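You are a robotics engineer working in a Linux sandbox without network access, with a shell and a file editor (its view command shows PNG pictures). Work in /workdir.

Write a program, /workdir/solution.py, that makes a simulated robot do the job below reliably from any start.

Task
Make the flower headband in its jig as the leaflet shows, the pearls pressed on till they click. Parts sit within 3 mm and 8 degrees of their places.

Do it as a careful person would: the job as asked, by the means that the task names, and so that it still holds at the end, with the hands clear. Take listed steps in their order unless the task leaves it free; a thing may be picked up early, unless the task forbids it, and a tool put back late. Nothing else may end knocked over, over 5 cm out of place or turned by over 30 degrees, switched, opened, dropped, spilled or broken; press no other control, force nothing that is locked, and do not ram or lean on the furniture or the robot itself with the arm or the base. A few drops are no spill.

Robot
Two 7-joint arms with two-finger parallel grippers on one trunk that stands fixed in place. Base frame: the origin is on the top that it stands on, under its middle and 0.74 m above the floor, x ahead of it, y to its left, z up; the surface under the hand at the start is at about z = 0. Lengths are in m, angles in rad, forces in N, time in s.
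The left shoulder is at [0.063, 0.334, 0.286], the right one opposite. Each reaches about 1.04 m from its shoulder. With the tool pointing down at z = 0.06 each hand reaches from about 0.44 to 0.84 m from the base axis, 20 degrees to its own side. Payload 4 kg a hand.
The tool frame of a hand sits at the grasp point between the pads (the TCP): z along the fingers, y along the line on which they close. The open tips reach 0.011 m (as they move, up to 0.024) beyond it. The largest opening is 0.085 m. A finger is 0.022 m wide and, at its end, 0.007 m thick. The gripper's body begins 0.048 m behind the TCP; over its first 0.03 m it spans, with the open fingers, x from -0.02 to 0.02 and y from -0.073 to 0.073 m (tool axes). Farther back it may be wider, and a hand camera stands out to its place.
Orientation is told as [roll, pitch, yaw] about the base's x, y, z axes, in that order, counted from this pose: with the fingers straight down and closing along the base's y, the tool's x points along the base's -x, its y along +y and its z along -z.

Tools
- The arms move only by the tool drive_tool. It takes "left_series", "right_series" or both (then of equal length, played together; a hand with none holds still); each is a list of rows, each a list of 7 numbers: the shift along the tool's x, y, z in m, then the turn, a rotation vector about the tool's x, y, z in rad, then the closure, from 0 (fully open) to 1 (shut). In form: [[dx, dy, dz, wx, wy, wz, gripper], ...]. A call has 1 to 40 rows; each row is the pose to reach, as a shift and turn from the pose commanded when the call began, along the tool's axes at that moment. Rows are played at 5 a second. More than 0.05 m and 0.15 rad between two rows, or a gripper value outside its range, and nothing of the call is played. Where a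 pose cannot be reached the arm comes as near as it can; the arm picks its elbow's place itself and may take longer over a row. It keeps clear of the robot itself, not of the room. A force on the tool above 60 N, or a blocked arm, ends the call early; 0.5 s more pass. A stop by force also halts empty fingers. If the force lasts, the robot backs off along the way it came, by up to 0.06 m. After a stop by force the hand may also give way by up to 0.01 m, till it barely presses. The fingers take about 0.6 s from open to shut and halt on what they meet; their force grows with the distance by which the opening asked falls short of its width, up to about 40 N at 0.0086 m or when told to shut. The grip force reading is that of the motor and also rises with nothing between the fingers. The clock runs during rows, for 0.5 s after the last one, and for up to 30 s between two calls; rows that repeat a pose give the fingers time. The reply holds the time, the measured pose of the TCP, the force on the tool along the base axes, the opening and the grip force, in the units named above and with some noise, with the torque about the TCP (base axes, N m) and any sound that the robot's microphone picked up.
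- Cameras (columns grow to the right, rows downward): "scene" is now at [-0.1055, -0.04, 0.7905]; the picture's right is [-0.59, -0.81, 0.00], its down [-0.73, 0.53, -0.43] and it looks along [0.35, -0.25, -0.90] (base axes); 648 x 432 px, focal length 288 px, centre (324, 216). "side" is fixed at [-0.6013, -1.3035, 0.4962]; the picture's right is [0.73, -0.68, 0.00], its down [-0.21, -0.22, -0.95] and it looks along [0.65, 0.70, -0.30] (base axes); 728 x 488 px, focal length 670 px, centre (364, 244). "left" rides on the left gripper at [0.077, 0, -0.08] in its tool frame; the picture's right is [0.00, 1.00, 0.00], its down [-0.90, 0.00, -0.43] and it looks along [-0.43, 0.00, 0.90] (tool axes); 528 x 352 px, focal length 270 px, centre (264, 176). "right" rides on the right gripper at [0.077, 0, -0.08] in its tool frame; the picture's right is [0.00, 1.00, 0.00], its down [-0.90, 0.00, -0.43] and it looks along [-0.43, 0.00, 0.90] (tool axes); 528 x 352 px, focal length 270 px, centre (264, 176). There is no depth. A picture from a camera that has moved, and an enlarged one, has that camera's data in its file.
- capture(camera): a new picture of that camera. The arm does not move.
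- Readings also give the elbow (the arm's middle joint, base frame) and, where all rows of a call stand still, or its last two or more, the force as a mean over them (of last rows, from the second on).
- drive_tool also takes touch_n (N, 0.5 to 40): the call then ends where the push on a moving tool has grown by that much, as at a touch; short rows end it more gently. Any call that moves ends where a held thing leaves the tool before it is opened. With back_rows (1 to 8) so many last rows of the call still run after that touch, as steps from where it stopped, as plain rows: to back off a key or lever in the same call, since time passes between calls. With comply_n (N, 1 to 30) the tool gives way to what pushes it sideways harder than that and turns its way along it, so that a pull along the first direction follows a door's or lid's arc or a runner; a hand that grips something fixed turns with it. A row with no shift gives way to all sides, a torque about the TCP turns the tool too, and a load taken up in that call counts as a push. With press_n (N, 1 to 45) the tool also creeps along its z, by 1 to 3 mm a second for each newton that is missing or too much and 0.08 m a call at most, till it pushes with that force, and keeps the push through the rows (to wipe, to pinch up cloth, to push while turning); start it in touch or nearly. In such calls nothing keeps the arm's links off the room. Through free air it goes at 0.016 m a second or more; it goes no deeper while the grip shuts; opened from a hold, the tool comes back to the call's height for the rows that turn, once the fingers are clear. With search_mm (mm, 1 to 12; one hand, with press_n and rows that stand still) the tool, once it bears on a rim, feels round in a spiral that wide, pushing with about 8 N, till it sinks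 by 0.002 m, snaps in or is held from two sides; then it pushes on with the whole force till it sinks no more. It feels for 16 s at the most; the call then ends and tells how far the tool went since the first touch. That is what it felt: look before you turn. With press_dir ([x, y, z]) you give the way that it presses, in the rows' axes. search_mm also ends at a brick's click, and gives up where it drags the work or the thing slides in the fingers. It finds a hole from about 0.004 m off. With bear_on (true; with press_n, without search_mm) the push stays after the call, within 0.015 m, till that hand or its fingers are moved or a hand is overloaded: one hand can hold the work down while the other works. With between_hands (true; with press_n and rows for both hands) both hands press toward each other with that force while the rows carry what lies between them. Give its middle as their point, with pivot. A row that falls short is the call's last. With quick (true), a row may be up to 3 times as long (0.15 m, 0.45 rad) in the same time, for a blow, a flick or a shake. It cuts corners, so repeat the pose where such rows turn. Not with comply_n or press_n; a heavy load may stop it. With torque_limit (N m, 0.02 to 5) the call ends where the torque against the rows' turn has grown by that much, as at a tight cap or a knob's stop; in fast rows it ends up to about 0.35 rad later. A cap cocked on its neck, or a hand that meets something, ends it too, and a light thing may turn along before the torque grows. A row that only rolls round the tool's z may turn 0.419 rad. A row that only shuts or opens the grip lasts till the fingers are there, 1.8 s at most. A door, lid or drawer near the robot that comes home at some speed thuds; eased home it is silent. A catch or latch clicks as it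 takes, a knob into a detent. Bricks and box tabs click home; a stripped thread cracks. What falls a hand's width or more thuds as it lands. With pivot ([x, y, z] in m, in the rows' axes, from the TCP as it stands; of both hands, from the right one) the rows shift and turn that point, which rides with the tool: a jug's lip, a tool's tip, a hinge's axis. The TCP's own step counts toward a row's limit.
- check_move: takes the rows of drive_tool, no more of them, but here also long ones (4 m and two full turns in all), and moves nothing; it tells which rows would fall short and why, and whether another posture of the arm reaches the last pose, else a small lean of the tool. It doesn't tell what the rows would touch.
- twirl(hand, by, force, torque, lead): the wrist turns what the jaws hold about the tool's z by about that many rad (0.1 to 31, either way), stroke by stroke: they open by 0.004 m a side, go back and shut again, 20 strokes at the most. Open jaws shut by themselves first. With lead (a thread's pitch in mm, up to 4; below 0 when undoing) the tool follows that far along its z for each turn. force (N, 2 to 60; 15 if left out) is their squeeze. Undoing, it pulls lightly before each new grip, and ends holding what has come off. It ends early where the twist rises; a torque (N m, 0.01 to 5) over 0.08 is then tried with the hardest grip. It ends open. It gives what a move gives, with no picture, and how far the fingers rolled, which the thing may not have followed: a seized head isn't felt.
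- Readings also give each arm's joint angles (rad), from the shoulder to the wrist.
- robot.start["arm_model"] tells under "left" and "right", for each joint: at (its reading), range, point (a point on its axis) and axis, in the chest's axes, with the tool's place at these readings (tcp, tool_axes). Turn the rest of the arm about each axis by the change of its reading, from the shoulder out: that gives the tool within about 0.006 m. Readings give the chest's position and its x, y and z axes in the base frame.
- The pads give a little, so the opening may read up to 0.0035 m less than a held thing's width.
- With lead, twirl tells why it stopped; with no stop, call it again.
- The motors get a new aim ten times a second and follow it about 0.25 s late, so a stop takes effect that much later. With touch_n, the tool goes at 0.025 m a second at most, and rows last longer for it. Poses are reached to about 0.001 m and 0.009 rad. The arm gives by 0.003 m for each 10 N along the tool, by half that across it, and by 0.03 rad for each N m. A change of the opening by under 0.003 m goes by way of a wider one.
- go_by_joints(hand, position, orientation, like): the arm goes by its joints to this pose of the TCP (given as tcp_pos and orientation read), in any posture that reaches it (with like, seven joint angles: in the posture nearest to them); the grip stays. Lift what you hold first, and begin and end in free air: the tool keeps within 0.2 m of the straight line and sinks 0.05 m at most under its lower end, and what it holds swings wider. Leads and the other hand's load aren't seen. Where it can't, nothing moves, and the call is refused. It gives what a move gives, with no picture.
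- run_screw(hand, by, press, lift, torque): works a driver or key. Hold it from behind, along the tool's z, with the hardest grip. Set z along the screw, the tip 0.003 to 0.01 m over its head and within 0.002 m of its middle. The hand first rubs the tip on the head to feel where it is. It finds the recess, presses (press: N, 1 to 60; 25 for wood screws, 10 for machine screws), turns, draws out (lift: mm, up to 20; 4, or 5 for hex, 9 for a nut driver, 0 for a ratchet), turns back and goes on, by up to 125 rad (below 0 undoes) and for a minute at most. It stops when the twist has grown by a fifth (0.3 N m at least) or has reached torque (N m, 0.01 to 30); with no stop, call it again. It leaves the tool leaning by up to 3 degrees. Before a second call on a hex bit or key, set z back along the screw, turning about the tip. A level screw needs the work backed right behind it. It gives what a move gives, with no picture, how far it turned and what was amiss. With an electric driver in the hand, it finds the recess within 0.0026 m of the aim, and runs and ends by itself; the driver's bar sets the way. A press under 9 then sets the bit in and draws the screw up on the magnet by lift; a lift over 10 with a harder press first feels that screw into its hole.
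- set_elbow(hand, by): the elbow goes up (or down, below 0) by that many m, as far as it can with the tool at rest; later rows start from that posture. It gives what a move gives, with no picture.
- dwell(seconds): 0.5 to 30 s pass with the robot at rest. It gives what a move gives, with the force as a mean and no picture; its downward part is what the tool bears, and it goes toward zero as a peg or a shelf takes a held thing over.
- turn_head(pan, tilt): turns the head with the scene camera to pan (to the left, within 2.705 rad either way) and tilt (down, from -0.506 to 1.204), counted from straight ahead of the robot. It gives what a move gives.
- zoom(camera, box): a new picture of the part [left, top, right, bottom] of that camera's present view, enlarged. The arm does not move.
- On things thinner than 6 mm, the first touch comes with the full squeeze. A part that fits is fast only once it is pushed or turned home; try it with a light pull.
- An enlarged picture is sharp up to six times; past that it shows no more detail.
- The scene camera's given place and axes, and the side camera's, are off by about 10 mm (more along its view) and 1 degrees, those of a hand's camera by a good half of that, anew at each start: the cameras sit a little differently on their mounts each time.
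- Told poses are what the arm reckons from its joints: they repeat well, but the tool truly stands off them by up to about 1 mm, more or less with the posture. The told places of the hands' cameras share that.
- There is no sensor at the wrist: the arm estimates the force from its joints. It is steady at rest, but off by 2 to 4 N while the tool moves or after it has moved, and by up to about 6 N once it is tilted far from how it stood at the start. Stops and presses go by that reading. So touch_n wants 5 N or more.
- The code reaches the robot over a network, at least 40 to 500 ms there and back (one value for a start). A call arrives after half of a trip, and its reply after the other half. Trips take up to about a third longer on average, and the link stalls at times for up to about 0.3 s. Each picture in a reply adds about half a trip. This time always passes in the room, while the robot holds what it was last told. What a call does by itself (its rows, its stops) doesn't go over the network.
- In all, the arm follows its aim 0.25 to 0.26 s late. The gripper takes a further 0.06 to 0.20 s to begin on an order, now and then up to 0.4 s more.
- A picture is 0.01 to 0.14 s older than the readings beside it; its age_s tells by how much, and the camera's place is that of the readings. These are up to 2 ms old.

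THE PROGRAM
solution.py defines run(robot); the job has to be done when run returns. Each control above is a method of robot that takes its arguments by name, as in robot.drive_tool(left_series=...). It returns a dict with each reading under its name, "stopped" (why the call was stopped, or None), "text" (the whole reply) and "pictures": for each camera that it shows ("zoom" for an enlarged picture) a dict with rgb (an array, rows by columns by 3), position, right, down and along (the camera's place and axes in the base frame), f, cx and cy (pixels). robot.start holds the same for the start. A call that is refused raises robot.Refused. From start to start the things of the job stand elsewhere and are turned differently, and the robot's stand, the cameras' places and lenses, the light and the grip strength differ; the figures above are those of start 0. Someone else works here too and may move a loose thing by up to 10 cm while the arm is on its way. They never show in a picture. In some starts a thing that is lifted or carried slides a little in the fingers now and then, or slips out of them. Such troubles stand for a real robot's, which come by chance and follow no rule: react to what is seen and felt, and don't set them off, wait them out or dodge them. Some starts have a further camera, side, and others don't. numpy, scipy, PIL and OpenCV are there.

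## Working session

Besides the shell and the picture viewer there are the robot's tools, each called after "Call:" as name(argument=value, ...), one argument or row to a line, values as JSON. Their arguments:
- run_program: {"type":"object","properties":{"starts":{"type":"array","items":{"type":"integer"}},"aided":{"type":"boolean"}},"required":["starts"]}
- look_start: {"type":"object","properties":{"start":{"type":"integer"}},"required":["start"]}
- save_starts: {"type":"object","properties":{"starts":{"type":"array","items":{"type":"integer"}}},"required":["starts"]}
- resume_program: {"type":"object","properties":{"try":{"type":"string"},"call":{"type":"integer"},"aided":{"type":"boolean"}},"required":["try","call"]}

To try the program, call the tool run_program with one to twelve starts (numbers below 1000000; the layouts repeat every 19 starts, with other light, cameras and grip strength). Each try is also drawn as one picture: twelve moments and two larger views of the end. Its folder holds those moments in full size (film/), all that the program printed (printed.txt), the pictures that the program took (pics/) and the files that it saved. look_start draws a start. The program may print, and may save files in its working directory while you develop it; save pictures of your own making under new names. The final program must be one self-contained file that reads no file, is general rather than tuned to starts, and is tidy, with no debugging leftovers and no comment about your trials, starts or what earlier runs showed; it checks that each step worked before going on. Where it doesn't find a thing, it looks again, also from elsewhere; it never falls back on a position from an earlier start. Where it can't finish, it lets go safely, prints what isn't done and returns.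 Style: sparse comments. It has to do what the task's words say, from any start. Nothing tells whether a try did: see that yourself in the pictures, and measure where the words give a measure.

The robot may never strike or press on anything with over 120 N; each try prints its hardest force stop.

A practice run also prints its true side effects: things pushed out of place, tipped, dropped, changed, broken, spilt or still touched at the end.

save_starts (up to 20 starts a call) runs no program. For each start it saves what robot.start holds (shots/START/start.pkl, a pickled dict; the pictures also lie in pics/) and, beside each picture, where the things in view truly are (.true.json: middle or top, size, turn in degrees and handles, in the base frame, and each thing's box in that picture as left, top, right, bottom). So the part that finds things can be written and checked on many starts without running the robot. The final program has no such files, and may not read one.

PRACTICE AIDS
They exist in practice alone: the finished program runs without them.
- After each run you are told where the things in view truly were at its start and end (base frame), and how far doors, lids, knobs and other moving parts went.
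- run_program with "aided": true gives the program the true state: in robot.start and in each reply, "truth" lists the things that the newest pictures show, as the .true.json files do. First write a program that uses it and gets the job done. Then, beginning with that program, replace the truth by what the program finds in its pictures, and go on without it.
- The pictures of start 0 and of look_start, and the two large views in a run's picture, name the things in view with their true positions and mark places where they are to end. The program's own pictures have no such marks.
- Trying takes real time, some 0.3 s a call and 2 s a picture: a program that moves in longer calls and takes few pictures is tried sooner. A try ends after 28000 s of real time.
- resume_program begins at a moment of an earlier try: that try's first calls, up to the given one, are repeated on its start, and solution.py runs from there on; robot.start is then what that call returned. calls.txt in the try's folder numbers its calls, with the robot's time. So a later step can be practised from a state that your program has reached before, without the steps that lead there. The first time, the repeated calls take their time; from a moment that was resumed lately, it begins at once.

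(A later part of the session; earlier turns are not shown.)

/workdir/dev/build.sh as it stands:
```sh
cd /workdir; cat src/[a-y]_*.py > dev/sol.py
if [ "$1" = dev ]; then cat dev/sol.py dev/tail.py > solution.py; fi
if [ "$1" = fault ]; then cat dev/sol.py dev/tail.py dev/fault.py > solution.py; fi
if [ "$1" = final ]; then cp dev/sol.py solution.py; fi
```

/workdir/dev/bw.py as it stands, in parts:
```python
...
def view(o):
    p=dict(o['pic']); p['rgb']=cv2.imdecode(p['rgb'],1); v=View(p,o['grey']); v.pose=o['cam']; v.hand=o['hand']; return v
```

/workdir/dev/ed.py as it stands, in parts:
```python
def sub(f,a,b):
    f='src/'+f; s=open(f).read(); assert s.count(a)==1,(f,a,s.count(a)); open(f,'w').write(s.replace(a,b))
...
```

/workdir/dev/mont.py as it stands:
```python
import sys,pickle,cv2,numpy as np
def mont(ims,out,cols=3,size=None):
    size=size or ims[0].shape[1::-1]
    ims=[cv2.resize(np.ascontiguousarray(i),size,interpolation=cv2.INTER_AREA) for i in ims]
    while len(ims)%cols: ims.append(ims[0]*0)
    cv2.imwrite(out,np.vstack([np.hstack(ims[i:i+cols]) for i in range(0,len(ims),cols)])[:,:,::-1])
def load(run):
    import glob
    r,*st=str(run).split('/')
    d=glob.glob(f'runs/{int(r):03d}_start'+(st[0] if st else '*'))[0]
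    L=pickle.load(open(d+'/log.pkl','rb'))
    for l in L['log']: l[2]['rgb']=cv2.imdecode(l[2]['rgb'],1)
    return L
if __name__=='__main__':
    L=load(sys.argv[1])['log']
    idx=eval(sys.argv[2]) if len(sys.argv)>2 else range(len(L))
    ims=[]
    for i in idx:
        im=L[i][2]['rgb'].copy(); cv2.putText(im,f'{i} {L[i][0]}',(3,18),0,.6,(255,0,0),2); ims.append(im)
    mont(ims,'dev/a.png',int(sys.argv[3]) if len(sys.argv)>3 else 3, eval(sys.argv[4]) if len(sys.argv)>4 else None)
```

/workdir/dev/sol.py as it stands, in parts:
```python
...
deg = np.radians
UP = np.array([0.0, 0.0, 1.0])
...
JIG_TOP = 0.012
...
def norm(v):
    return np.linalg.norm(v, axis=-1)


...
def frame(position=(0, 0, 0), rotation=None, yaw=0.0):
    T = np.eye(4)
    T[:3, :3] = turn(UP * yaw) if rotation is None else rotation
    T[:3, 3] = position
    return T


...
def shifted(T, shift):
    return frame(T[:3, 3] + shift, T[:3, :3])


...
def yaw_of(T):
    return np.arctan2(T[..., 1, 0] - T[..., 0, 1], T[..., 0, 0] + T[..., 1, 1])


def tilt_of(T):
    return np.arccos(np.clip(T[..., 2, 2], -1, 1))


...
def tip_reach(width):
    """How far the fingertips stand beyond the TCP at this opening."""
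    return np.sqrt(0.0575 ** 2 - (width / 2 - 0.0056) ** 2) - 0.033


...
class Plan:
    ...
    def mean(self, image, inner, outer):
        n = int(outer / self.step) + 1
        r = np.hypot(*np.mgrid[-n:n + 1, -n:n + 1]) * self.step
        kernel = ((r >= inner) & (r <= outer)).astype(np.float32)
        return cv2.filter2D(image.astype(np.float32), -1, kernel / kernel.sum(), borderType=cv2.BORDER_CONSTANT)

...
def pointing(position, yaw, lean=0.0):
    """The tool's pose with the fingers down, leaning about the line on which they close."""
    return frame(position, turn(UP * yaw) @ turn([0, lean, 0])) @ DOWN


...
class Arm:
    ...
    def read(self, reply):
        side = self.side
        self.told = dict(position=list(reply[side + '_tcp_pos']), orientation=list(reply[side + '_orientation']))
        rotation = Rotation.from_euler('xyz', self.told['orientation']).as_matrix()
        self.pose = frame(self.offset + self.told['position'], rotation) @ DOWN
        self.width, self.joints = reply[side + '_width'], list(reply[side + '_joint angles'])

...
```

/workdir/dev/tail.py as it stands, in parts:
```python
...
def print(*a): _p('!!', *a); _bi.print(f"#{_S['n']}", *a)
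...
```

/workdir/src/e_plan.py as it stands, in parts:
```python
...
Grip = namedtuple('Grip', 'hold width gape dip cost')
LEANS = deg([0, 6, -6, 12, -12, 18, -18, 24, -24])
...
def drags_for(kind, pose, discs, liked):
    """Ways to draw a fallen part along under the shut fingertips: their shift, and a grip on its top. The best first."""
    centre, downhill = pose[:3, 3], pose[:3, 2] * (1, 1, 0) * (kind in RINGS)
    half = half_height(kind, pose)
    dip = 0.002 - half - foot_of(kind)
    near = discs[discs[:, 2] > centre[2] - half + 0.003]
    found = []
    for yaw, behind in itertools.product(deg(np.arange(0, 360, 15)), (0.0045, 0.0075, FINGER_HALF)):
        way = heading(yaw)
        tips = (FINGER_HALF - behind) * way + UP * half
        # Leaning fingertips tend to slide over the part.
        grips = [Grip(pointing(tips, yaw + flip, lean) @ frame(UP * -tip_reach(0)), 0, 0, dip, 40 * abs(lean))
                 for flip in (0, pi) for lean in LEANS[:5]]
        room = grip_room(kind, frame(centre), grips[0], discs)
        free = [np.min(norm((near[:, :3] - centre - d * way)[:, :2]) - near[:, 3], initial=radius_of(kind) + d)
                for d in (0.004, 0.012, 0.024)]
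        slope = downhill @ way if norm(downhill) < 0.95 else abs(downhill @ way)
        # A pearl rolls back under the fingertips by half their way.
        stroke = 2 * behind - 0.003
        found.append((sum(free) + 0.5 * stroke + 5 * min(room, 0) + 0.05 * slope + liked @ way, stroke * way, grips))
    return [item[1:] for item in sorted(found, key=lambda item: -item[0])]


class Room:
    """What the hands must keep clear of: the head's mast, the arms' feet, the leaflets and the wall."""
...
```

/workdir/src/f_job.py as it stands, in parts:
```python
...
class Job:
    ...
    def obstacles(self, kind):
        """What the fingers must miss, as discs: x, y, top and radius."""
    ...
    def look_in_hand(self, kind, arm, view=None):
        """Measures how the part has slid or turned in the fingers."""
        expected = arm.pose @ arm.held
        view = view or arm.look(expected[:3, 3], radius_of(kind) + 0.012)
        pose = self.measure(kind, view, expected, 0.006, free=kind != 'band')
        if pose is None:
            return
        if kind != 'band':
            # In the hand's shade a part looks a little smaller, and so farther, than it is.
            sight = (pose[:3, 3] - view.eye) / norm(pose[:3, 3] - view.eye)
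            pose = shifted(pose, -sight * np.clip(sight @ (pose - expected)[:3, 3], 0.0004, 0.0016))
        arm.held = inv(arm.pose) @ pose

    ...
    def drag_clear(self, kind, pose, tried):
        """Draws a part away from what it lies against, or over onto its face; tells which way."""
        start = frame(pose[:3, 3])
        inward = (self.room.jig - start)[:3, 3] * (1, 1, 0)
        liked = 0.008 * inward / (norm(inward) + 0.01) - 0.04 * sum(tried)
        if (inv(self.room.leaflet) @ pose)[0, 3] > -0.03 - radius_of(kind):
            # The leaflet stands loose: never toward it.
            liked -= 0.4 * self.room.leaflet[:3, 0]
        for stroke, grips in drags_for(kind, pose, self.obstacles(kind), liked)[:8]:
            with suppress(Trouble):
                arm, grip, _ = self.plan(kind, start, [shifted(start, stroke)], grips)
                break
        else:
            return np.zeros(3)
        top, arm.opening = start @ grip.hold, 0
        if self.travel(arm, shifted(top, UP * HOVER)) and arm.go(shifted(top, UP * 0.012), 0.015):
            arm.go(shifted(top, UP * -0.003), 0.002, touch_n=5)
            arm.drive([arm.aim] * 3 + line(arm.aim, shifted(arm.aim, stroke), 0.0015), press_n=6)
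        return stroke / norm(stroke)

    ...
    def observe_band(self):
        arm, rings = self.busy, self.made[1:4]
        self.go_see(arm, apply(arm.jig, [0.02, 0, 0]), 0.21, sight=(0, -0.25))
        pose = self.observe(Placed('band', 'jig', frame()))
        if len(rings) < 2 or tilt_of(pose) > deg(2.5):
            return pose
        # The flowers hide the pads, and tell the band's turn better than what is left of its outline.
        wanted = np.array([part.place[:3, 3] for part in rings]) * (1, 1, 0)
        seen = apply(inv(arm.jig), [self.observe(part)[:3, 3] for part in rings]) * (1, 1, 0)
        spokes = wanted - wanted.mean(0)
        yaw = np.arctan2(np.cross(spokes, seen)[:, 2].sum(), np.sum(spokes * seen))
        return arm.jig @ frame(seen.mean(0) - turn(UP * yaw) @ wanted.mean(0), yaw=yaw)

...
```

```bash
cd /workdir && sh dev/build.sh && python3 dev/dbg.py c3 k1 22/23:78,p94 22/34:313; grep -h -B1 "measure band p=" runs/01[5-9]*/log.txt runs/02*/log.txt | grep -A1 "observe" | grep "measure band" | grep -v "tilt=0.0" | sed -E 's/ +/ /g' | cut -c1-200 | head -30; grep -h -B1 "measure band p=" runs/01[5-9]*/log.txt runs/02*/log.txt | grep -c "observe"
```

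```text
 fit102 _fmeasure band p=[270.49 26.61 11.65] yaw=2.4 tilt=2.3 d=[ 0.6 1.04 -0.35] [-0.65 2.25 2.31] shares=[0.6, 0.68] | truth d=[ 0.49 0.61 -0.35] yaw=-90.0 tilt=0
 fit115 _fmeasure band p=[270.3 26.45 11.55] yaw=-0.1 tilt=1.8 d=[ 0.41 0.88 -0.45] [-0.41 1.71 -0.15] shares=[0.62, 0.69] | truth d=[ 0.3 0.45 -0.45] yaw=-90.0 tilt=0
 fit129 _fmeasure band p=[270.14 26.66 11.59] yaw=-0.1 tilt=1.6 d=[ 0.25 1.09 -0.41] [-0.89 1.28 -0.2 ] shares=[0.69, 0.71] | truth d=[ 0.14 0.66 -0.41] yaw=-90.0 tilt=0
 fit56 _fmeasure band p=[218.11 76.88 11.84] yaw=-0.9 tilt=1.4 d=[-0.46 0.4 -0.16] [-1.03 0.9 -0.5 ] shares=[0.64, 0.67] | truth d=[-1.89 1.88 -0.16] yaw=-90.0 tilt=0
 fit67 _fmeasure band p=[216.94 75.59 11.28] yaw=1.0 tilt=1.8 d=[-1.62 -0.9 -0.72] [ 1.75 -0.53 1.37] shares=[0.74, 0.7] | truth d=[-2.06 0.59 -0.72] yaw=-90.0 tilt=0
 fit95 _fmeasure band p=[217.82 76.26 10.73] yaw=0.2 tilt=1.5 d=[-0.74 -0.23 -1.27] [1.41 0.39 0.57] shares=[0.95, 0.96] | truth d=[-2.18 1.26 -1.27] yaw=-90.0 tilt=0
 fit206 _fmeasure band p=[218.22 76.26 11.28] yaw=-0.9 tilt=1.4 d=[-0.35 -0.23 -0.72] [ 1.33 -0.51 -0.51] shares=[0.75, 0.74] | truth d=[-0.78 1.26 -0.72] yaw=-90.0 tilt=0
 fit55 _fmeasure band p=[ 243.84 -143.47 11.16] yaw=44.7 tilt=1.8 d=[ 0.55 0.26 -0.84] [ 0.48 1.7 -0.25] shares=[0.74, 0.91] | truth d=[-0.61 1.08 -0.84] yaw=-45.0 tilt=0
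 fit277 _fmeasure band p=[269.99 125.18 10.09] yaw=-1.5 tilt=2.4 d=[ 0.12 -0.27 -1.91] [-2.27 0.78 -1.32] shares=[0.66, 0.87] | truth d=[-0.01 0.18 -1.91] yaw=-90.0 tilt=0
 fit152 _fmeasure band p=[ 269.14 -275.49 10.03] yaw=-0.4 tilt=2.2 d=[-0.38 -0.11 -1.97] [ 2.03 -0.79 -0.26] shares=[0.69, 0.84] | truth d=[-0.86 0.51 -1.97] yaw=-90.0 tilt=0
 fit56 _fmeasure band p=[ 269.62 -375.9 12.28] yaw=1.2 tilt=2.2 d=[-0.68 -0.56 0.28] [-0.31 -2.17 0.81] shares=[0.84, 0.86] | truth d=[ 0.62 -0.52 0.28] yaw=-89.0 tilt=0
 fit65 _fmeasure band p=[ 269.77 -375.82 12.33] yaw=1.4 tilt=2.3 d=[-0.53 -0.48 0.33] [-0.34 -2.25 0.93] shares=[0.84, 0.84] | truth d=[ 0.76 -0.44 0.33] yaw=-89.0 tilt=0
 fit178 _fmeasure band p=[269.71 -74.16 10.98] yaw=0.4 tilt=1.4 d=[-2.8 0.74 -1.02] [0.46 1.36 0.2 ] shares=[0.65, 0.77] | truth d=[-0.3 1.23 -1.02] yaw=-89.0 tilt=0
 fit123 _fmeasure band p=[268.67 25.55 11.71] yaw=0.4 tilt=1.6 d=[-1.23 -0.04 -0.29] [ 0.23 -1.57 0.18] shares=[0.82, 0.82] | truth d=[-0.33 0.55 -0.29] yaw=-90.0 tilt=0
 fit155 _fmeasure band p=[269.92 24.96 9.93] yaw=0.6 tilt=1.7 d=[ 0.25 -0.87 -2.07] [-0.88 -1.5 0.77] shares=[0.57, 0.63] | truth d=[-1.08 -0.04 -2.07] yaw=-90.0 tilt=0
 fit74 _fmeasure band p=[ 270.32 -175.02 12.47] yaw=0.4 tilt=2.0 d=[ 0.45 -0.8 0.47] [ 0.98 -1.78 0.01] shares=[0.58, 0.64] | truth d=[ 0.32 -0.02 0.47] yaw=-90.0 tilt=0
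 fit86 _fmeasure band p=[ 269.23 -174.75 12.5 ] yaw=1.4 tilt=4.0 d=[-0.64 -0.52 0.5 ] [ 0.16 -4.01 1.02] shares=[0.57, 0.66] | truth d=[-0.77 0.25 0.5 ] yaw=-90.0 tilt=0
 fit151 _fmeasure band p=[ 269. -174.24 10.91] yaw=0.7 tilt=1.9 d=[-0.39 -0.31 -1.09] [ 1.87 -0.37 0.54] shares=[0.78, 0.94] | truth d=[-1.01 1.14 -1.09] yaw=-89.0 tilt=0
 fit42 _fmeasure band p=[ 269.39 -374.7 11.44] yaw=-0.8 tilt=1.4 d=[-0.4 -0.29 -0.56] [ 1.31 -0.57 -0.77] shares=[0.82, 0.92] | truth d=[-0.61 1.3 -0.56] yaw=-90.0 tilt=0
 fit51 _fmeasure band p=[ 269.26 -374.98 11.38] yaw=-0.9 tilt=1.7 d=[-0.53 -0.56 -0.62] [ 1.59 -0.58 -0.86] shares=[0.84, 0.93] | truth d=[-0.74 1.02 -0.62] yaw=-90.0 tilt=0
 fit65 _fmeasure band p=[ 269.47 -374.83 11.23] yaw=-0.5 tilt=1.6 d=[-0.32 -0.41 -0.77] [ 1.55 -0.27 -0.49] shares=[0.83, 0.94] | truth d=[-0.53 0.17 -0.77] yaw=-90.0 tilt=0
 fit75 _fmeasure band p=[ 269.36 -374.99 11.28] yaw=-0.5 tilt=1.4 d=[-0.43 -0.58 -0.72] [ 1.4 -0.29 -0.53] shares=[0.84, 0.93] | truth d=[-0.64 0.01 -0.72] yaw=-90.0 tilt=0
 fit107 _fmeasure band p=[ 269.52 -373.81 11.48] yaw=0.7 tilt=1.7 d=[-0.27 0.6 -0.52] [-1.61 -0.6 0.74] shares=[0.8, 0.91] | truth d=[-0.48 1.19 -0.52] yaw=-90.0 tilt=0
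 fit44 _fmeasure band p=[ 269.95 -375.48 11.38] yaw=-0.7 tilt=2.0 d=[-0.22 -0.87 -0.62] [ 1.95 0.14 -0.72] shares=[0.76, 0.88] | truth d=[-0.05 0.52 -0.62] yaw=-90.0 tilt=0
 fit54 _fmeasure band p=[ 270.31 -375.56 11.33] yaw=-0.6 tilt=1.7 d=[ 0.14 -0.95 -0.67] [ 1.68 0.01 -0.64] shares=[0.76, 0.82] | truth d=[ 0.31 0.44 -0.67] yaw=-90.0 tilt=0
 fit74 _fmeasure band p=[ 270.18 -375.19 11.28] yaw=-0.3 tilt=1.3 d=[ 0.01 -0.58 -0.72] [ 1.26 -0.38 -0.27] shares=[0.79, 0.85] | truth d=[ 0.18 -0.19 -0.72] yaw=-90.0 tilt=0
 fit176 _fmeasure band p=[ 269.65 -375.75 10.97] yaw=-0.2 tilt=1.3 d=[-0.52 -1.14 -1.03] [ 1.18 -0.44 -0.16] shares=[0.75, 0.74] | truth d=[ 0.65 0.25 -1.03] yaw=-90.0 tilt=0
 fit84 _fmeasure band p=[270.8 24.88 11.23] yaw=1.1 tilt=2.0 d=[ 0.39 -0.75 -0.77] [1.92 0.36 0.8 ] shares=[0.69, 0.73] | truth d=[ 0.8 0.88 -0.77] yaw=-90.0 tilt=0
 fit84 _fmeasure band p=[270.2 125.14 10.94] yaw=1.2 tilt=1.8 d=[-0.02 -0.8 -1.06] [1.09 1.4 1.18] shares=[0.73, 0.77] | truth d=[ 0.2 1.14 -1.06] yaw=-90.0 tilt=0
 fit313 _fmeasure band p=[ 270.18 -374.1 11.9 ] yaw=-1.1 tilt=3.8 d=[ 0.95 0.8 -0.1 ] [-1.65 3.38 -0.91] shares=[0.62, 0.82] | truth d=[-0.82 0.52 -0.1 ] yaw=-91.0 tilt=0
360
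```

View /workdir/dev/a.png

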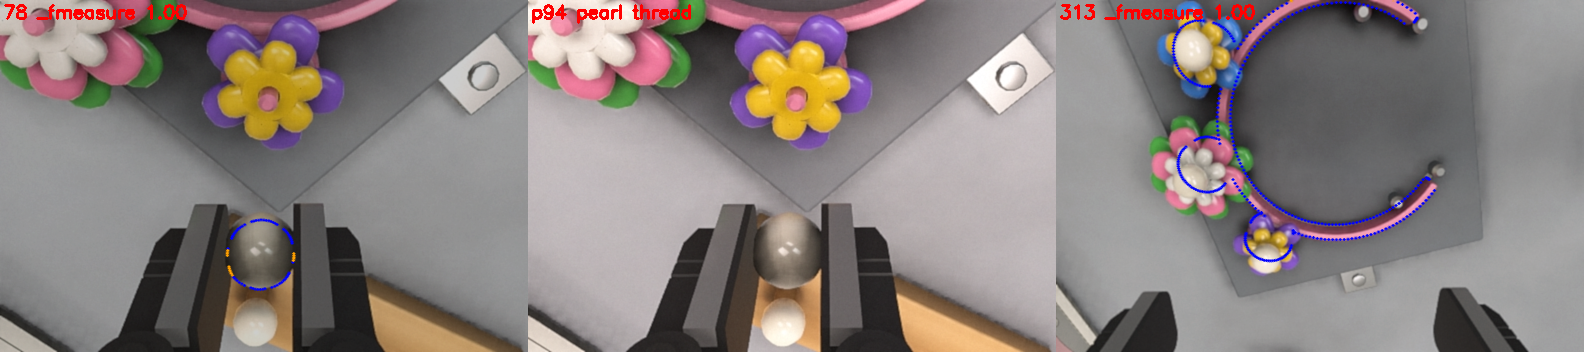

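```bash
cd /workdir && cat > dev/z4.py <<'E'
import re,glob,numpy as np,collections
np.set_printoptions(precision=1,suppress=True,linewidth=200)
rows=[]
for f in sorted(glob.glob('runs/01[3-9]*/log.txt')+glob.glob('runs/02*/log.txt')):
    L=open(f).read().split('\n')
    for i,l in enumerate(L[:-1]):
        if re.search(r'pic \d+ \w+ (thread|look_in_hand)',l):
            m=re.search(r'fit(\d+) \w+ (\w+) (NONE )?p=\[([^\]]*)\].*? d=\[([^\]]*)\] \[([^\]]*)\] shares=(\[[^\]]*\])(.*truth d=\[([^\]]*)\])?',L[i+1])
            if not m: continue
            a=lambda s:np.array(s.split(),float)
            rows.append((f[5:-8],int(m[1]),m[2],bool(m[3]),a(m[5]),a(m[6]),m[7],a(m[9]) if m[9] else None))
print(collections.Counter((r[2],r[3]) for r in rows))
for r in rows:
    if not r[3] and np.linalg.norm(r[4])>3.2 and r[2]!='band': print(r[0],r[1],r[2],r[4],r[5],r[6],'err',r[7])
for k in ('pearl','white','yellow','blue','green'):
    d=np.array([np.linalg.norm(r[4]) for r in rows if r[2]==k and not r[3]]); print(k,np.percentile(d,[50,75,90,95,99]))
E
python3 dev/z4.py | cut -c1-170
```

```text
Counter({('pearl', False): 191, ('yellow', False): 171, ('blue', False): 96, ('band', False): 94, ('purple', False): 89, ('green', False): 80, ('pink', False): 77, ('whit
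014_start14 93 pearl [-0.1  1.9 -2.6] [-0.  0. -0.] [0.52, 0.52, 0.88, 0.88, 0.88] err [-0.2  1.9 -2.3]
014_start15 34 green [-0.1 -0.1  5.5] [-0.  0. -0.] [0.91, 0.96, 0.9] err [ 0.7 -0.3 -1.2]
014_start15 54 white [-0.2 -0.3  3.3] [ 0. -0. -0.] [0.95, 0.96, 0.95] err [0.9 0.3 0.6]
014_start6 55 pink [-0.4  0.4  5. ] [ 0.   0.  -0.3] [0.97, 0.97, 0.97] err [-0.1  0.8 -0.9]
014_start9 42 yellow [ 2.8  1.9 -1.4] [-0.   0.  -1.4] [0.9, 1.0, 0.87] err [-4.4 -0.1 -3.9]
015_start19 196 pearl [-3.5  0.6 -0.7] [ 0. -0.  0.] [np.float64(0.83), np.float64(0.88)] err [ 0.4  0.2 -1.3]
015_start22 61 pearl [ 2.3  2.7 -1.4] [ 0. -0.  0.] [np.float64(0.64), np.float64(0.64), np.float64(0.9), np.float64(0.9)] err [-0.2  0.1 -1.2]
015_start26 43 green [0.1 1.1 3.3] [-0.  -0.  -0.2] [np.float64(0.89), np.float64(0.91)] err [ 0.3  1.4 -0.6]
015_start28 54 pink [-0.4 -0.8  4.4] [-0.   0.  -0.2] [np.float64(0.88), np.float64(0.96)] err [-0.7 -0.4 -0.3]
016_start34 104 pearl [-1.9 -0.9 -2.6] [-0.  0. -0.] [0.46, 0.46, 0.95, 0.95] err [-1.5  1.3 -2.7]
017_start31 493 purple [-0.4  0.1  4.9] [0.  0.  0.3] [0.98, 0.9] err [-0.2  0.6 -0.6]
017_start31 1009 pearl [-2.3 -0.6 -4.6] [-0. -0. -0.] [0.56, 0.56, 0.82, 0.82] err [-1.3  1.9 -3.4]
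017_start34 135 pearl [-0.9  1.7 -2.8] [ 0. -0.  0.] [0.95, 0.95] err [-0.2  1.7 -2.9]
020_start21 29 green [-0.   0.9  4.5] [-0.  -0.  -0.1] [0.97, 0.99] err [-0.4  0.1 -0.7]
020_start23 93 white [ 1.2 -2.7 -2.6] [-0.   0.   0.6] [0.79, 0.81] err [ 1.2  2.5 -3. ]
020_start29 89 pink [0.  0.8 4.3] [ 0.  -0.  -0.4] [0.88, 0.93] err [-1.   0.5 -0.6]
020_start33 150 pearl [-0.2 -2.  -2.6] [0. 0. 0.] [0.47, 0.47, 0.84, 0.84] err [ 0.3  0.8 -3.2]
021_start20 204 pearl [-0.5 -0.3 -4. ] [-0. -0.  0.] [0.41, 0.41, 0.93, 0.93] err [-1.3  0.6 -2.7]
021_start20 216 pearl [-1.1 -0.6 -3. ] [ 0. -0. -0.] [0.89, 0.91] err [ 1.7  0.4 -2.5]
021_start23 110 white [ 0.9 -1.9 -2.5] [ 0.  -0.   0.5] [0.75, 0.79] err [ 1.   2.4 -2.1]
021_start26 42 yellow [0.5 0.5 5.9] [-0.   0.   0.3] [1.0, 0.97] err [-0.6  1.7  0. ]
021_start26 103 yellow [-0.3 -1.2 -3.5] [-0.  -0.   0.1] [0.98, 1.0] err [-0.2  0.6 -0.6]
021_start31 60 yellow [ 0.6  0.8 -4. ] [ 0.   0.  -0.3] [1.0, 1.0] err [-0.7  1.5 -1.6]
021_start31 235 pearl [-1.9 -1.6 -2.5] [ 0.  0. -0.] [0.53, 0.53, 0.89, 0.89] err [-2.   0.2 -2.4]
022_start20 66 white [-2.1  1.3 -3.6] [-0.  0. -0.] [0.69, 0.68] err [ 1.8  2.9 -2.9]
022_start23 78 pearl [ 3.   8.1 -8.8] [0. 0. 0.] [0.69, 0.67] err [ 6.4  5.6 -8.8]
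022_start26 61 pink [0.4 0.7 3.5] [-0.  -0.   0.5] [0.9, 0.93] err [ 0.   0.7 -0.6]
022_start27 63 pearl [0.4 3.1 1. ] [ 0. -0.  0.] [0.45, 0.45, 0.89, 0.89] err [1.8 0.5 0.5]
022_start30 82 pearl [-1.1  2.2 -2.4] [-0. -0. -0.] [0.36, 0.36, 0.89, 0.89] err [ 0.9  1.7 -1.7]
022_start34 307 pearl [-2.2  0.5 -2.7] [ 0. -0. -0.] [0.79, 0.93] err [-1.7  1.9 -2.2]
pearl [1.4 2.1 2.9 3.3 4.2]
white [0.6 0.9 1.4 3.1 4.1]
yellow [1.1 1.5 2.1 2.3 3.8]
blue [0.8 1.2 1.6 2.1 2.5]
green [0.7 1.  1.8 2.6 4.8]
```

```bash
cd /workdir && cat > dev/z5.py <<'E'
import glob,pickle,collections,sys
from dbg import *
N = {'green': 'leaf ring', 'pink': 'large petal ring', 'white': 'small petal ring', 'yellow': 'small petal ring', 'blue': 'medium petal ring', 'purple': 'medium petal ring', 'pearl': 'snap pearl'}
R=[]
for f in sorted(glob.glob('runs/01[4-7]*/log.pkl')+glob.glob('runs/019*/log.pkl')+glob.glob('runs/02*/log.pkl')):
    try: L=pickle.load(open(f,'rb'))
    except Exception as e: continue
    for n,F in enumerate(L['fits']):
        if F['spread'] is None and F['k'].get('free') and F['out'][1] and F['views'][0][0] is not None:
            i,cam,hand=F['views'][0]; T=L['log'][i][3]['truth']; c=[np.array(t['centre']) for t in T if t['name']==N[F['kind']]]
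            if not c or 'thread' not in L['log'][i][0]: continue
            p,e=F['out'][0][:3,3],F['pose'][:3,3]; q=min(c,key=lambda c:norm(c-e))
            if norm(q-e)>.012: continue
            R.append((f[5:-8],n,F['kind'],p,e,q,cam[:3,3],hand[0]))
pickle.dump(R,open('dev/z5.pkl','wb')); print(len(R))
E
OMP_NUM_THREADS=1 python3 dev/z5.py; cat > dev/z6.py <<'E'
import pickle,collections
from dbg import *
R=pickle.load(open('dev/z5.pkl','rb')); E=collections.defaultdict(list)
for f,n,k,p,e,q,eye,H in R:
    s=(p-eye)/norm(p-eye); m=p-e; al=s@m; ac=norm(m-al*s); res=al-np.clip(al,.0004,.0016)
    old=p+s*(res-al); new=p+s*(np.clip(res,-1.5*ac,1.5*ac)-al)
    E[k].append([norm((x-q)[:2])*1000 for x in (e,old,new)])
    if norm(old-new)>.0008 or norm(new-e)>.0025: print(f,n,k,'along %.1f across %.1f'%(al*1e3,ac*1e3),'true(tool)',H[:3,:3].T@(q-e)*1000,'old',H[:3,:3].T@(old-e)*1000,'new',H[:3,:3].T@(new-e)*1000)
for k,v in E.items(): print(k,len(v),np.mean(v,0),np.percentile(v,95,axis=0),np.max(v,0))
E
python3 dev/z6.py | cut -c1-150
```

```text
622
015_start19 196 pearl along 2.8 across 2.3 true(tool) [-3.54  0.79 -0.64] old [-2.51  0.44 -0.56] new [-2.51  0.44 -0.56]
015_start20 174 yellow along -1.4 across 0.3 true(tool) [ 0.42 -0.18 -0.55] old [ 1.25  0.22 -1.26] new [ 0.4   0.15 -0.16]
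015_start22 61 pearl along 3.1 across 2.2 true(tool) [-3.46  1.08  0.13] old [-2.31  1.26  0.11] new [-2.31  1.26  0.11]
015_start23 187 pearl along 2.9 across 0.2 true(tool) [-0.05 -0.04 -0.28] old [-0.69 -0.15  1.05] new [-0.03 -0.07  0.26]
015_start24 38 green along -1.3 across 0.1 true(tool) [0.26 1.82 0.13] old [ 1.05  0.08 -1.3 ] new [ 0.12  0.13 -0.16]
015_start24 48 yellow along -0.8 across 0.2 true(tool) [ 0.81  1.26 -0.01] old [ 0.61  0.13 -1.01] new [ 0.09  0.16 -0.36]
015_start24 53 pink along -1.7 across 0.3 true(tool) [ 0.42  1.   -0.41] old [ 1.19  0.2  -1.74] new [ 0.17  0.25 -0.48]
015_start26 43 green along -1.7 across 3.0 true(tool) [ 0.09  1.13 -3.84] old [-0.79  0.24 -3.55] new [-0.79  0.24 -3.55]
015_start28 54 pink along -3.4 across 2.9 true(tool) [ 0.72  0.3  -4.97] old [ 0.27  0.13 -4.76] new [ 0.27  0.13 -4.76]
015_start29 34 green along -1.4 across 2.1 true(tool) [-0.86  0.95 -2.84] old [-0.26 -0.11 -2.7 ] new [-0.26 -0.11 -2.7 ]
016_start24 31 purple along -1.0 across 0.3 true(tool) [0.65 1.24 0.04] old [ 0.69  0.04 -1.29] new [ 0.05  0.07 -0.48]
016_start24 36 green along -0.9 across 0.0 true(tool) [-0.11  1.16 -0.16] old [ 0.79  0.   -0.98] new [ 0.03  0.04 -0.07]
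016_start24 547 pink along -1.5 across 0.2 true(tool) [ 0.15  1.33 -0.55] old [ 1.28  0.1  -1.37] new [ 0.3   0.15 -0.17]
016_start24 552 white along -1.3 across 0.2 true(tool) [ 0.27  1.13 -0.39] old [ 1.03  0.1  -1.36] new [ 0.12  0.15 -0.22]
016_start34 104 pearl along 3.4 across 0.3 true(tool) [-0.4   0.71 -0.05] old [-1.22 -0.14  1.31] new [-0.42 -0.13  0.19]
017_start24 2225 pink along -1.6 across 0.4 true(tool) [ 0.53  1.56 -0.26] old [ 1.45  0.3  -1.46] new [ 0.57  0.35 -0.37]
017_start24 2230 white along -1.3 across 0.3 true(tool) [ 1.4   1.18 -0.59] old [ 1.16  0.25 -1.29] new [ 0.39  0.29 -0.32]
017_start31 493 purple along -4.1 across 2.8 true(tool) [ 0.65  0.86 -5.55] old [ 0.45  0.32 -5.26] new [ 0.26  0.34 -4.99]
017_start31 1009 pearl along 5.1 across 0.8 true(tool) [-0.02  0.94  1.25] old [-1.36  0.5   3.29] new [-0.08  0.4   1.45]
017_start33 1046 pearl along 3.1 across 0.1 true(tool) [-0.68 -0.53  0.45] old [-0.93  0.09  1.2 ] new [-0.04  0.07  0.15]
017_start34 125 pearl along 3.1 across 0.3 true(tool) [-0.34  0.79  0.71] old [-0.97 -0.29  1.2 ] new [-0.33 -0.28  0.3 ]
017_start34 135 pearl along 3.4 across 0.1 true(tool) [-0.23 -0.25 -0.03] old [-1.02 -0.06  1.53] new [-0.02 -0.04  0.09]
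020_start21 29 green along -3.0 across 3.5 true(tool) [-0.79  0.08 -5.26] old [-0.63 -0.28 -4.83] new [-0.63 -0.28 -4.83]
020_start23 93 white along 3.9 across 0.8 true(tool) [-0.16  0.21 -0.38] old [-1.94  0.39  1.4 ] new [-1.28  0.46  0.59]
020_start25 138 pearl along 3.0 across 0.2 true(tool) [-0.51  0.79 -0.39] old [-0.84 -0.21  1.06] new [-0.22 -0.2   0.22]
020_start25 144 pearl along 2.9 across 0.3 true(tool) [ 1.23 -0.17  0.25] old [-0.54 -0.12  1.23] new [-0.04 -0.12  0.55]
020_start29 89 pink along -3.4 across 2.8 true(tool) [ 0.6   0.83 -5.04] old [ 0.55 -0.2  -4.68] new [ 0.55 -0.2  -4.68]
020_start30 214 pearl along 2.7 across 0.2 true(tool) [ 0.   -1.05  0.27] old [-0.73  0.17  0.84] new [-0.2   0.17  0.17]
020_start33 145 pearl along 3.1 across 0.5 true(tool) [-0.99  0.07  0.18] old [-0.65  0.27  1.45] new [-0.13  0.26  0.81]
020_start33 150 pearl along 3.2 across 0.2 true(tool) [-1.43 -0.46 -0.6 ] old [-0.95  0.25  1.32] new [-0.15  0.23  0.33]
021_start20 204 pearl along 2.9 across 2.8 true(tool) [-0.84  0.26  1.39] old [ 1.46 -0.19  2.78] new [ 1.46 -0.19  2.78]
021_start22 101 pearl along 2.7 across 0.2 true(tool) [-0.98 -0.77 -0.17] old [-0.56 -0.18  0.97] new [-0.06 -0.14  0.33]
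021_start23 110 white along 3.2 across 0.5 true(tool) [0.49 0.06 0.41] old [-1.06  0.35  1.29] new [-0.46  0.42  0.57]
021_start26 42 yellow along -4.1 across 4.3 true(tool) [ 0.86  1.67 -5.87] old [-0.23  0.53 -6.18] new [-0.23  0.53 -6.18]
021_start31 60 yellow along 3.6 across 2.1 true(tool) [1.2  0.6  2.22] old [0.78 0.25 2.77] new [0.78 0.25 2.77]
021_start31 235 pearl along 3.4 across 0.6 true(tool) [-0.43  0.09  0.12] old [-1.46  0.34  1.2 ] new [-0.89  0.29  0.39]
021_start37 90 pearl along 2.9 across 0.3 true(tool) [-0.03  0.27  0.67] old [-0.58  0.15  1.16] new [-0.07  0.16  0.51]
022_start20 66 white along 4.4 across 0.3 true(tool) [ 0.96 -0.07  0.71] old [-1.45  0.16  2.37] new [-0.06  0.13  0.6 ]
022_start22 61 pink along -1.3 across 0.2 true(tool) [ 0.24 -1.29 -0.26] old [ 1.13 -0.1  -1.35] new [ 0.2  -0.17 -0.2 ]
022_start22 78 pearl along -1.0 across 0.3 true(tool) [ 1.57 -0.7   0.08] old [ 0.69 -0.18 -1.19] new [ 0.14 -0.22 -0.49]
022_start23 78 pearl along 12.3 across 0.8 true(tool) [-0.04 -0.19  0.01] old [-7.52 -0.68  7.58] new [-1.47  0.01  0.43]
022_start23 98 pearl along -0.8 across 0.2 true(tool) [-0.64  0.79  0.25] old [ 0.81 -0.06 -0.88] new [ 0.2  -0.14 -0.16]
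022_start26 61 pink along -2.7 across 2.4 true(tool) [ 0.76  1.09 -4.1 ] old [ 0.36  0.79 -3.83] new [ 0.36  0.79 -3.83]
022_start26 66 white along -2.5 across 1.8 true(tool) [ 0.18  1.41 -2.42] old [ 0.64  0.72 -3.24] new [ 0.49  0.72 -3.07]
022_start27 44 yellow along -1.2 across 0.3 true(tool) [-0.83  1.34  0.03] old [ 1.12  0.26 -1.1 ] new [ 0.47  0.22 -0.22]
022_start27 63 pearl along -2.8 across 1.7 true(tool) [ 2.02 -1.21 -0.71] old [ 3.17  0.38 -1.63] new [ 2.81  0.36 -1.12]
022_start27 67 pearl along -1.7 across 0.5 true(tool) [ 1.13 -0.97 -1.17] old [ 1.7   0.14 -1.39] new [ 0.88  0.09 -0.31]
022_start30 82 pearl along 3.4 across 0.6 true(tool) [-0.57 -0.24  0.66] old [-1.53 -0.15  1.1 ] new [-0.93 -0.16  0.34]
022_start34 307 pearl along 3.5 across 0.4 true(tool) [0.24 0.2  0.42] old [-1.38  0.07  1.36] new [-0.59  0.09  0.24]
blue 69 [0.94 0.96 0.96] [1.9  1.95 1.95] [3.61 3.96 3.87]
purple 72 [0.93 1.   1.  ] [1.57 1.83 1.83] [2.61 2.05 2.05]
green 67 [1.   1.07 1.06] [1.87 1.89 1.87] [2.38 2.27 2.27]
yellow 135 [0.86 0.86 0.85] [1.6  1.5  1.46] [2.43 2.22 1.75]
pink 64 [0.88 0.88 0.85] [1.6  1.75 1.54] [2.3  2.48 2.48]
white 62 [0.91 0.96 0.9 ] [1.75 1.91 1.88] [2.11 2.43 2.03]
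pearl 153 [0.9  1.01 0.92] [1.94 1.93 1.83] [3.63 7.51 2.35]
```

```bash
cd /workdir && PYTHONPATH=dev python3 - <<'E'
from ed import *
sub('e_plan.py','''        # Leaning fingertips tend to slide over the part.
        grips = [Grip(pointing(tips, yaw + flip, lean) @ frame(UP * -tip_reach(0)), 0, 0, dip, 40 * abs(lean))
                 for flip in (0, pi) for lean in LEANS[:5]]
''','''        grips = [Grip(pointing(tips, yaw + flip, lean) @ frame(UP * -tip_reach(0)), 0, 0, dip, 0)
                 for lean in LEANS[:5] for flip in (0, pi)]
''')
sub('e_plan.py','''    return [item[1:] for item in sorted(found, key=lambda item: -item[0])]


class Room''','''    best = sorted(found, key=lambda item: -item[0])[:8]
    # Leaning fingertips tend to slide over the part, so they come last.
    return [(stroke, grips[:count]) for count in (2, None) for _, stroke, grips in best]


class Room''')
sub('f_job.py','self.obstacles(kind), liked)[:8]:','self.obstacles(kind), liked):')
sub('f_job.py','''            # In the hand's shade a part looks a little smaller, and so farther, than it is.
            sight = (pose[:3, 3] - view.eye) / norm(pose[:3, 3] - view.eye)
            pose = shifted(pose, -sight * np.clip(sight @ (pose - expected)[:3, 3], 0.0004, 0.0016))
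''','''            # In the hand's shade a part looks smaller, and so farther, than it is; a true slide shows sideways too.
            moved, sight = (pose - expected)[:3, 3], (pose[:3, 3] - view.eye) / norm(pose[:3, 3] - view.eye)
            farther, most = sight @ moved, 1.5 * norm(np.cross(sight, moved))
            believed = np.clip(farther - np.clip(farther, 0.0004, 0.0016), -most, most)
            pose = shifted(pose, sight * (believed - farther))
''')
sub('f_job.py','''        if len(rings) < 2 or tilt_of(pose) > deg(2.5):
            return pose
''','''        if pose[2, 3] > JIG_TOP + 0.003:
            return pose
        if len(rings) < 2:
            return frame([*pose[:2, 3], JIG_TOP], yaw=yaw_of(pose))
''')
E
sh dev/build.sh; grep -h -B1 "measure band p=" runs/0*/log.txt | grep -A1 "observe" | grep "measure band" | grep -v "tilt=0$" | grep truth | sed -E 's/ +/ /g' | cut -c1-200 | head; echo; grep -h -B1 "measure band p=" runs/01[4-9]*/log.txt runs/02*/log.txt | grep -A1 "observe" | grep "measure band" | sed -E 's/.*p=\[([^]]*)\].*/\1/' | awk '{print $3}' | sort -n | tail -8 | tr '\n' ' '
```

```text
12. 12. 12. 12. 12.28 12.33 12.47 12.5 
```

```bash
cd /workdir && rm -rf src_v6a && cp -r src src_v6 && sh dev/build.sh final && python3 - <<'E'
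import ast,re,collections
s=open('solution.py').read(); t=ast.parse(s)
names=collections.Counter(re.findall(r'[A-Za-z_]\w*',s))
defs=[n.name for n in ast.walk(t) if isinstance(n,(ast.FunctionDef,ast.ClassDef))]
tops=[x.id for n in t.body if isinstance(n,ast.Assign) for tg in n.targets for x in ast.walk(tg) if isinstance(x,ast.Name)]
attrs={n.attr for n in ast.walk(t) if isinstance(n,ast.Attribute) and isinstance(n.ctx,ast.Store)}
loads={n.attr for n in ast.walk(t) if isinstance(n,ast.Attribute) and isinstance(n.ctx,ast.Load)}
print('unused',[d for d in defs+tops if names[d]<2],[a for a in attrs if a not in loads])
for f in ast.walk(t):
    if isinstance(f,ast.FunctionDef):
        st={n.id for n in ast.walk(f) if isinstance(n,ast.Name) and isinstance(n.ctx,ast.Store)}|{a.arg for a in f.args.args}
        ld={n.id for n in ast.walk(f) if isinstance(n,ast.Name) and isinstance(n.ctx,ast.Load)}
        u=st-ld-{'_','self'}
        if u: print(f.name,u)
L=s.split('\n'); print(len(L),collections.Counter(len(l)//10*10 for l in L if len(l)>119))
print([ (i+1,len(l)) for i,l in enumerate(L) if len(l)>130])
E
```

```text
unused ['run'] []
spot_jig {'value'}
1724 Counter({120: 22, 130: 4})
[(416, 134), (1327, 131), (1331, 131)]
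```

```bash
cd /workdir && awk 'length>122{print FILENAME":"FNR": "$0}' src/*.py
```

```text
src/a_head.py:25: PEARL_PROFILE = np.array([(0.006, -0.007), (0.0078, -0.004), (0.00817, -0.0006), (0.0074, 0.0029), (0.0048, 0.0058), (0, 0.007)])
src/b_view.py:272:     return np.vstack([ARC_R * heading(np.linspace(-ARC_END, ARC_END, 50))] + [post_foot(post) + 0.012 * circle(10) for post in POSTS])
src/b_view.py:298:     return [outline for outline in outlines if np.all(abs(np.sort(cv2.minAreaRect(outline)[1])[::-1] - STRIP) < (0.02, 0.016))]
src/c_fit.py:94:     weight = np.maximum(drop - 0.6 * peak[:, None], 0) * (abs(steps - steps[best][:, None]) * span < np.maximum(span / 10, 2))
src/c_fit.py:172:     trials = [frame(centre, turn(lean) @ turn(UP * like_turns(kind)[1] * third / 3)) for lean in leans for third in range(3)]
src/c_fit.py:182:     within, without = (view.project(apply(pose, centres + (UNDERSIDE_MOUTH_R + d) * circle(36))) for d in (-0.0003, 0.0003))
src/d_arm.py:77:             self.read(self.robot.go_by_joints(hand=self.side, like=[float(first), 0, 0, 1.6, 0, 1.6, float(last)], **self.told))
src/d_arm.py:107:             arrived = not reply['stopped'] and 'press_n' not in options and norm(miss[:3]) < 0.008 and norm(miss[3:]) < 0.04
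src/e_plan.py:59:     """Ways to tip an overturned part: a level frame at its middle, a grip in that, the turn about its y, its height then."""
src/e_plan.py:189:         cost = self.strain(arm, poses, hand_spheres(arm.opening)) + (0.3 if twist is None else 2) * abs(arm.twist(poses) - wanted)
src/e_plan.py:208:             cost += 6 * ramp(finger_room(puts, grip.width + 0.008, goals[0, 2, 3] - foot_of(kind) + 0.001, discs), 0.003, -0.001)
src/f_job.py:29:     return abs(off[2, 3]) < 0.0025 * slack and (kind == 'pearl' or (tilt_of(off) < deg(6) and abs(yaw_of(off)) < deg(4) * slack))
src/f_job.py:116:             picture = self.robot.zoom(camera='scene', box=zoom_box(self.scene, view.pose, centre, 0.24))['pictures']['zoom']
src/f_job.py:255:         fit = max((ring_posture(kind, [view], centre, self.covers(kind, centre)) for centre in centres), key=lambda fit: fit.share)
src/f_job.py:259:         fit = ring_posture(kind, [view] + self.side_views(arm, centre, radius_of(kind) + 0.015), centre, self.covers(kind, centre))
src/f_job.py:267:         return [(centre, radius + 0.001) for centre, radius in self.flowers() if centre[2] > point[2] + foot_of(kind) + 0.003]
src/f_job.py:294:         return [(apply(self.room.jig, place[:3, 3]) + UP * foot_of(kind), radius_of(kind)) for kind, _, place in self.made[1:]]
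src/f_job.py:312:         for arm, grip, goal in self.room.choices(self.able_arms(), kind, pose, grips, goals, self.obstacles(kind), self.busy):
src/f_job.py:320:             there = self.room.routes(arm, arm.aim, shifted(pick, UP * HOVER), hand_spheres(grip.gape), arm.present_twist())
```

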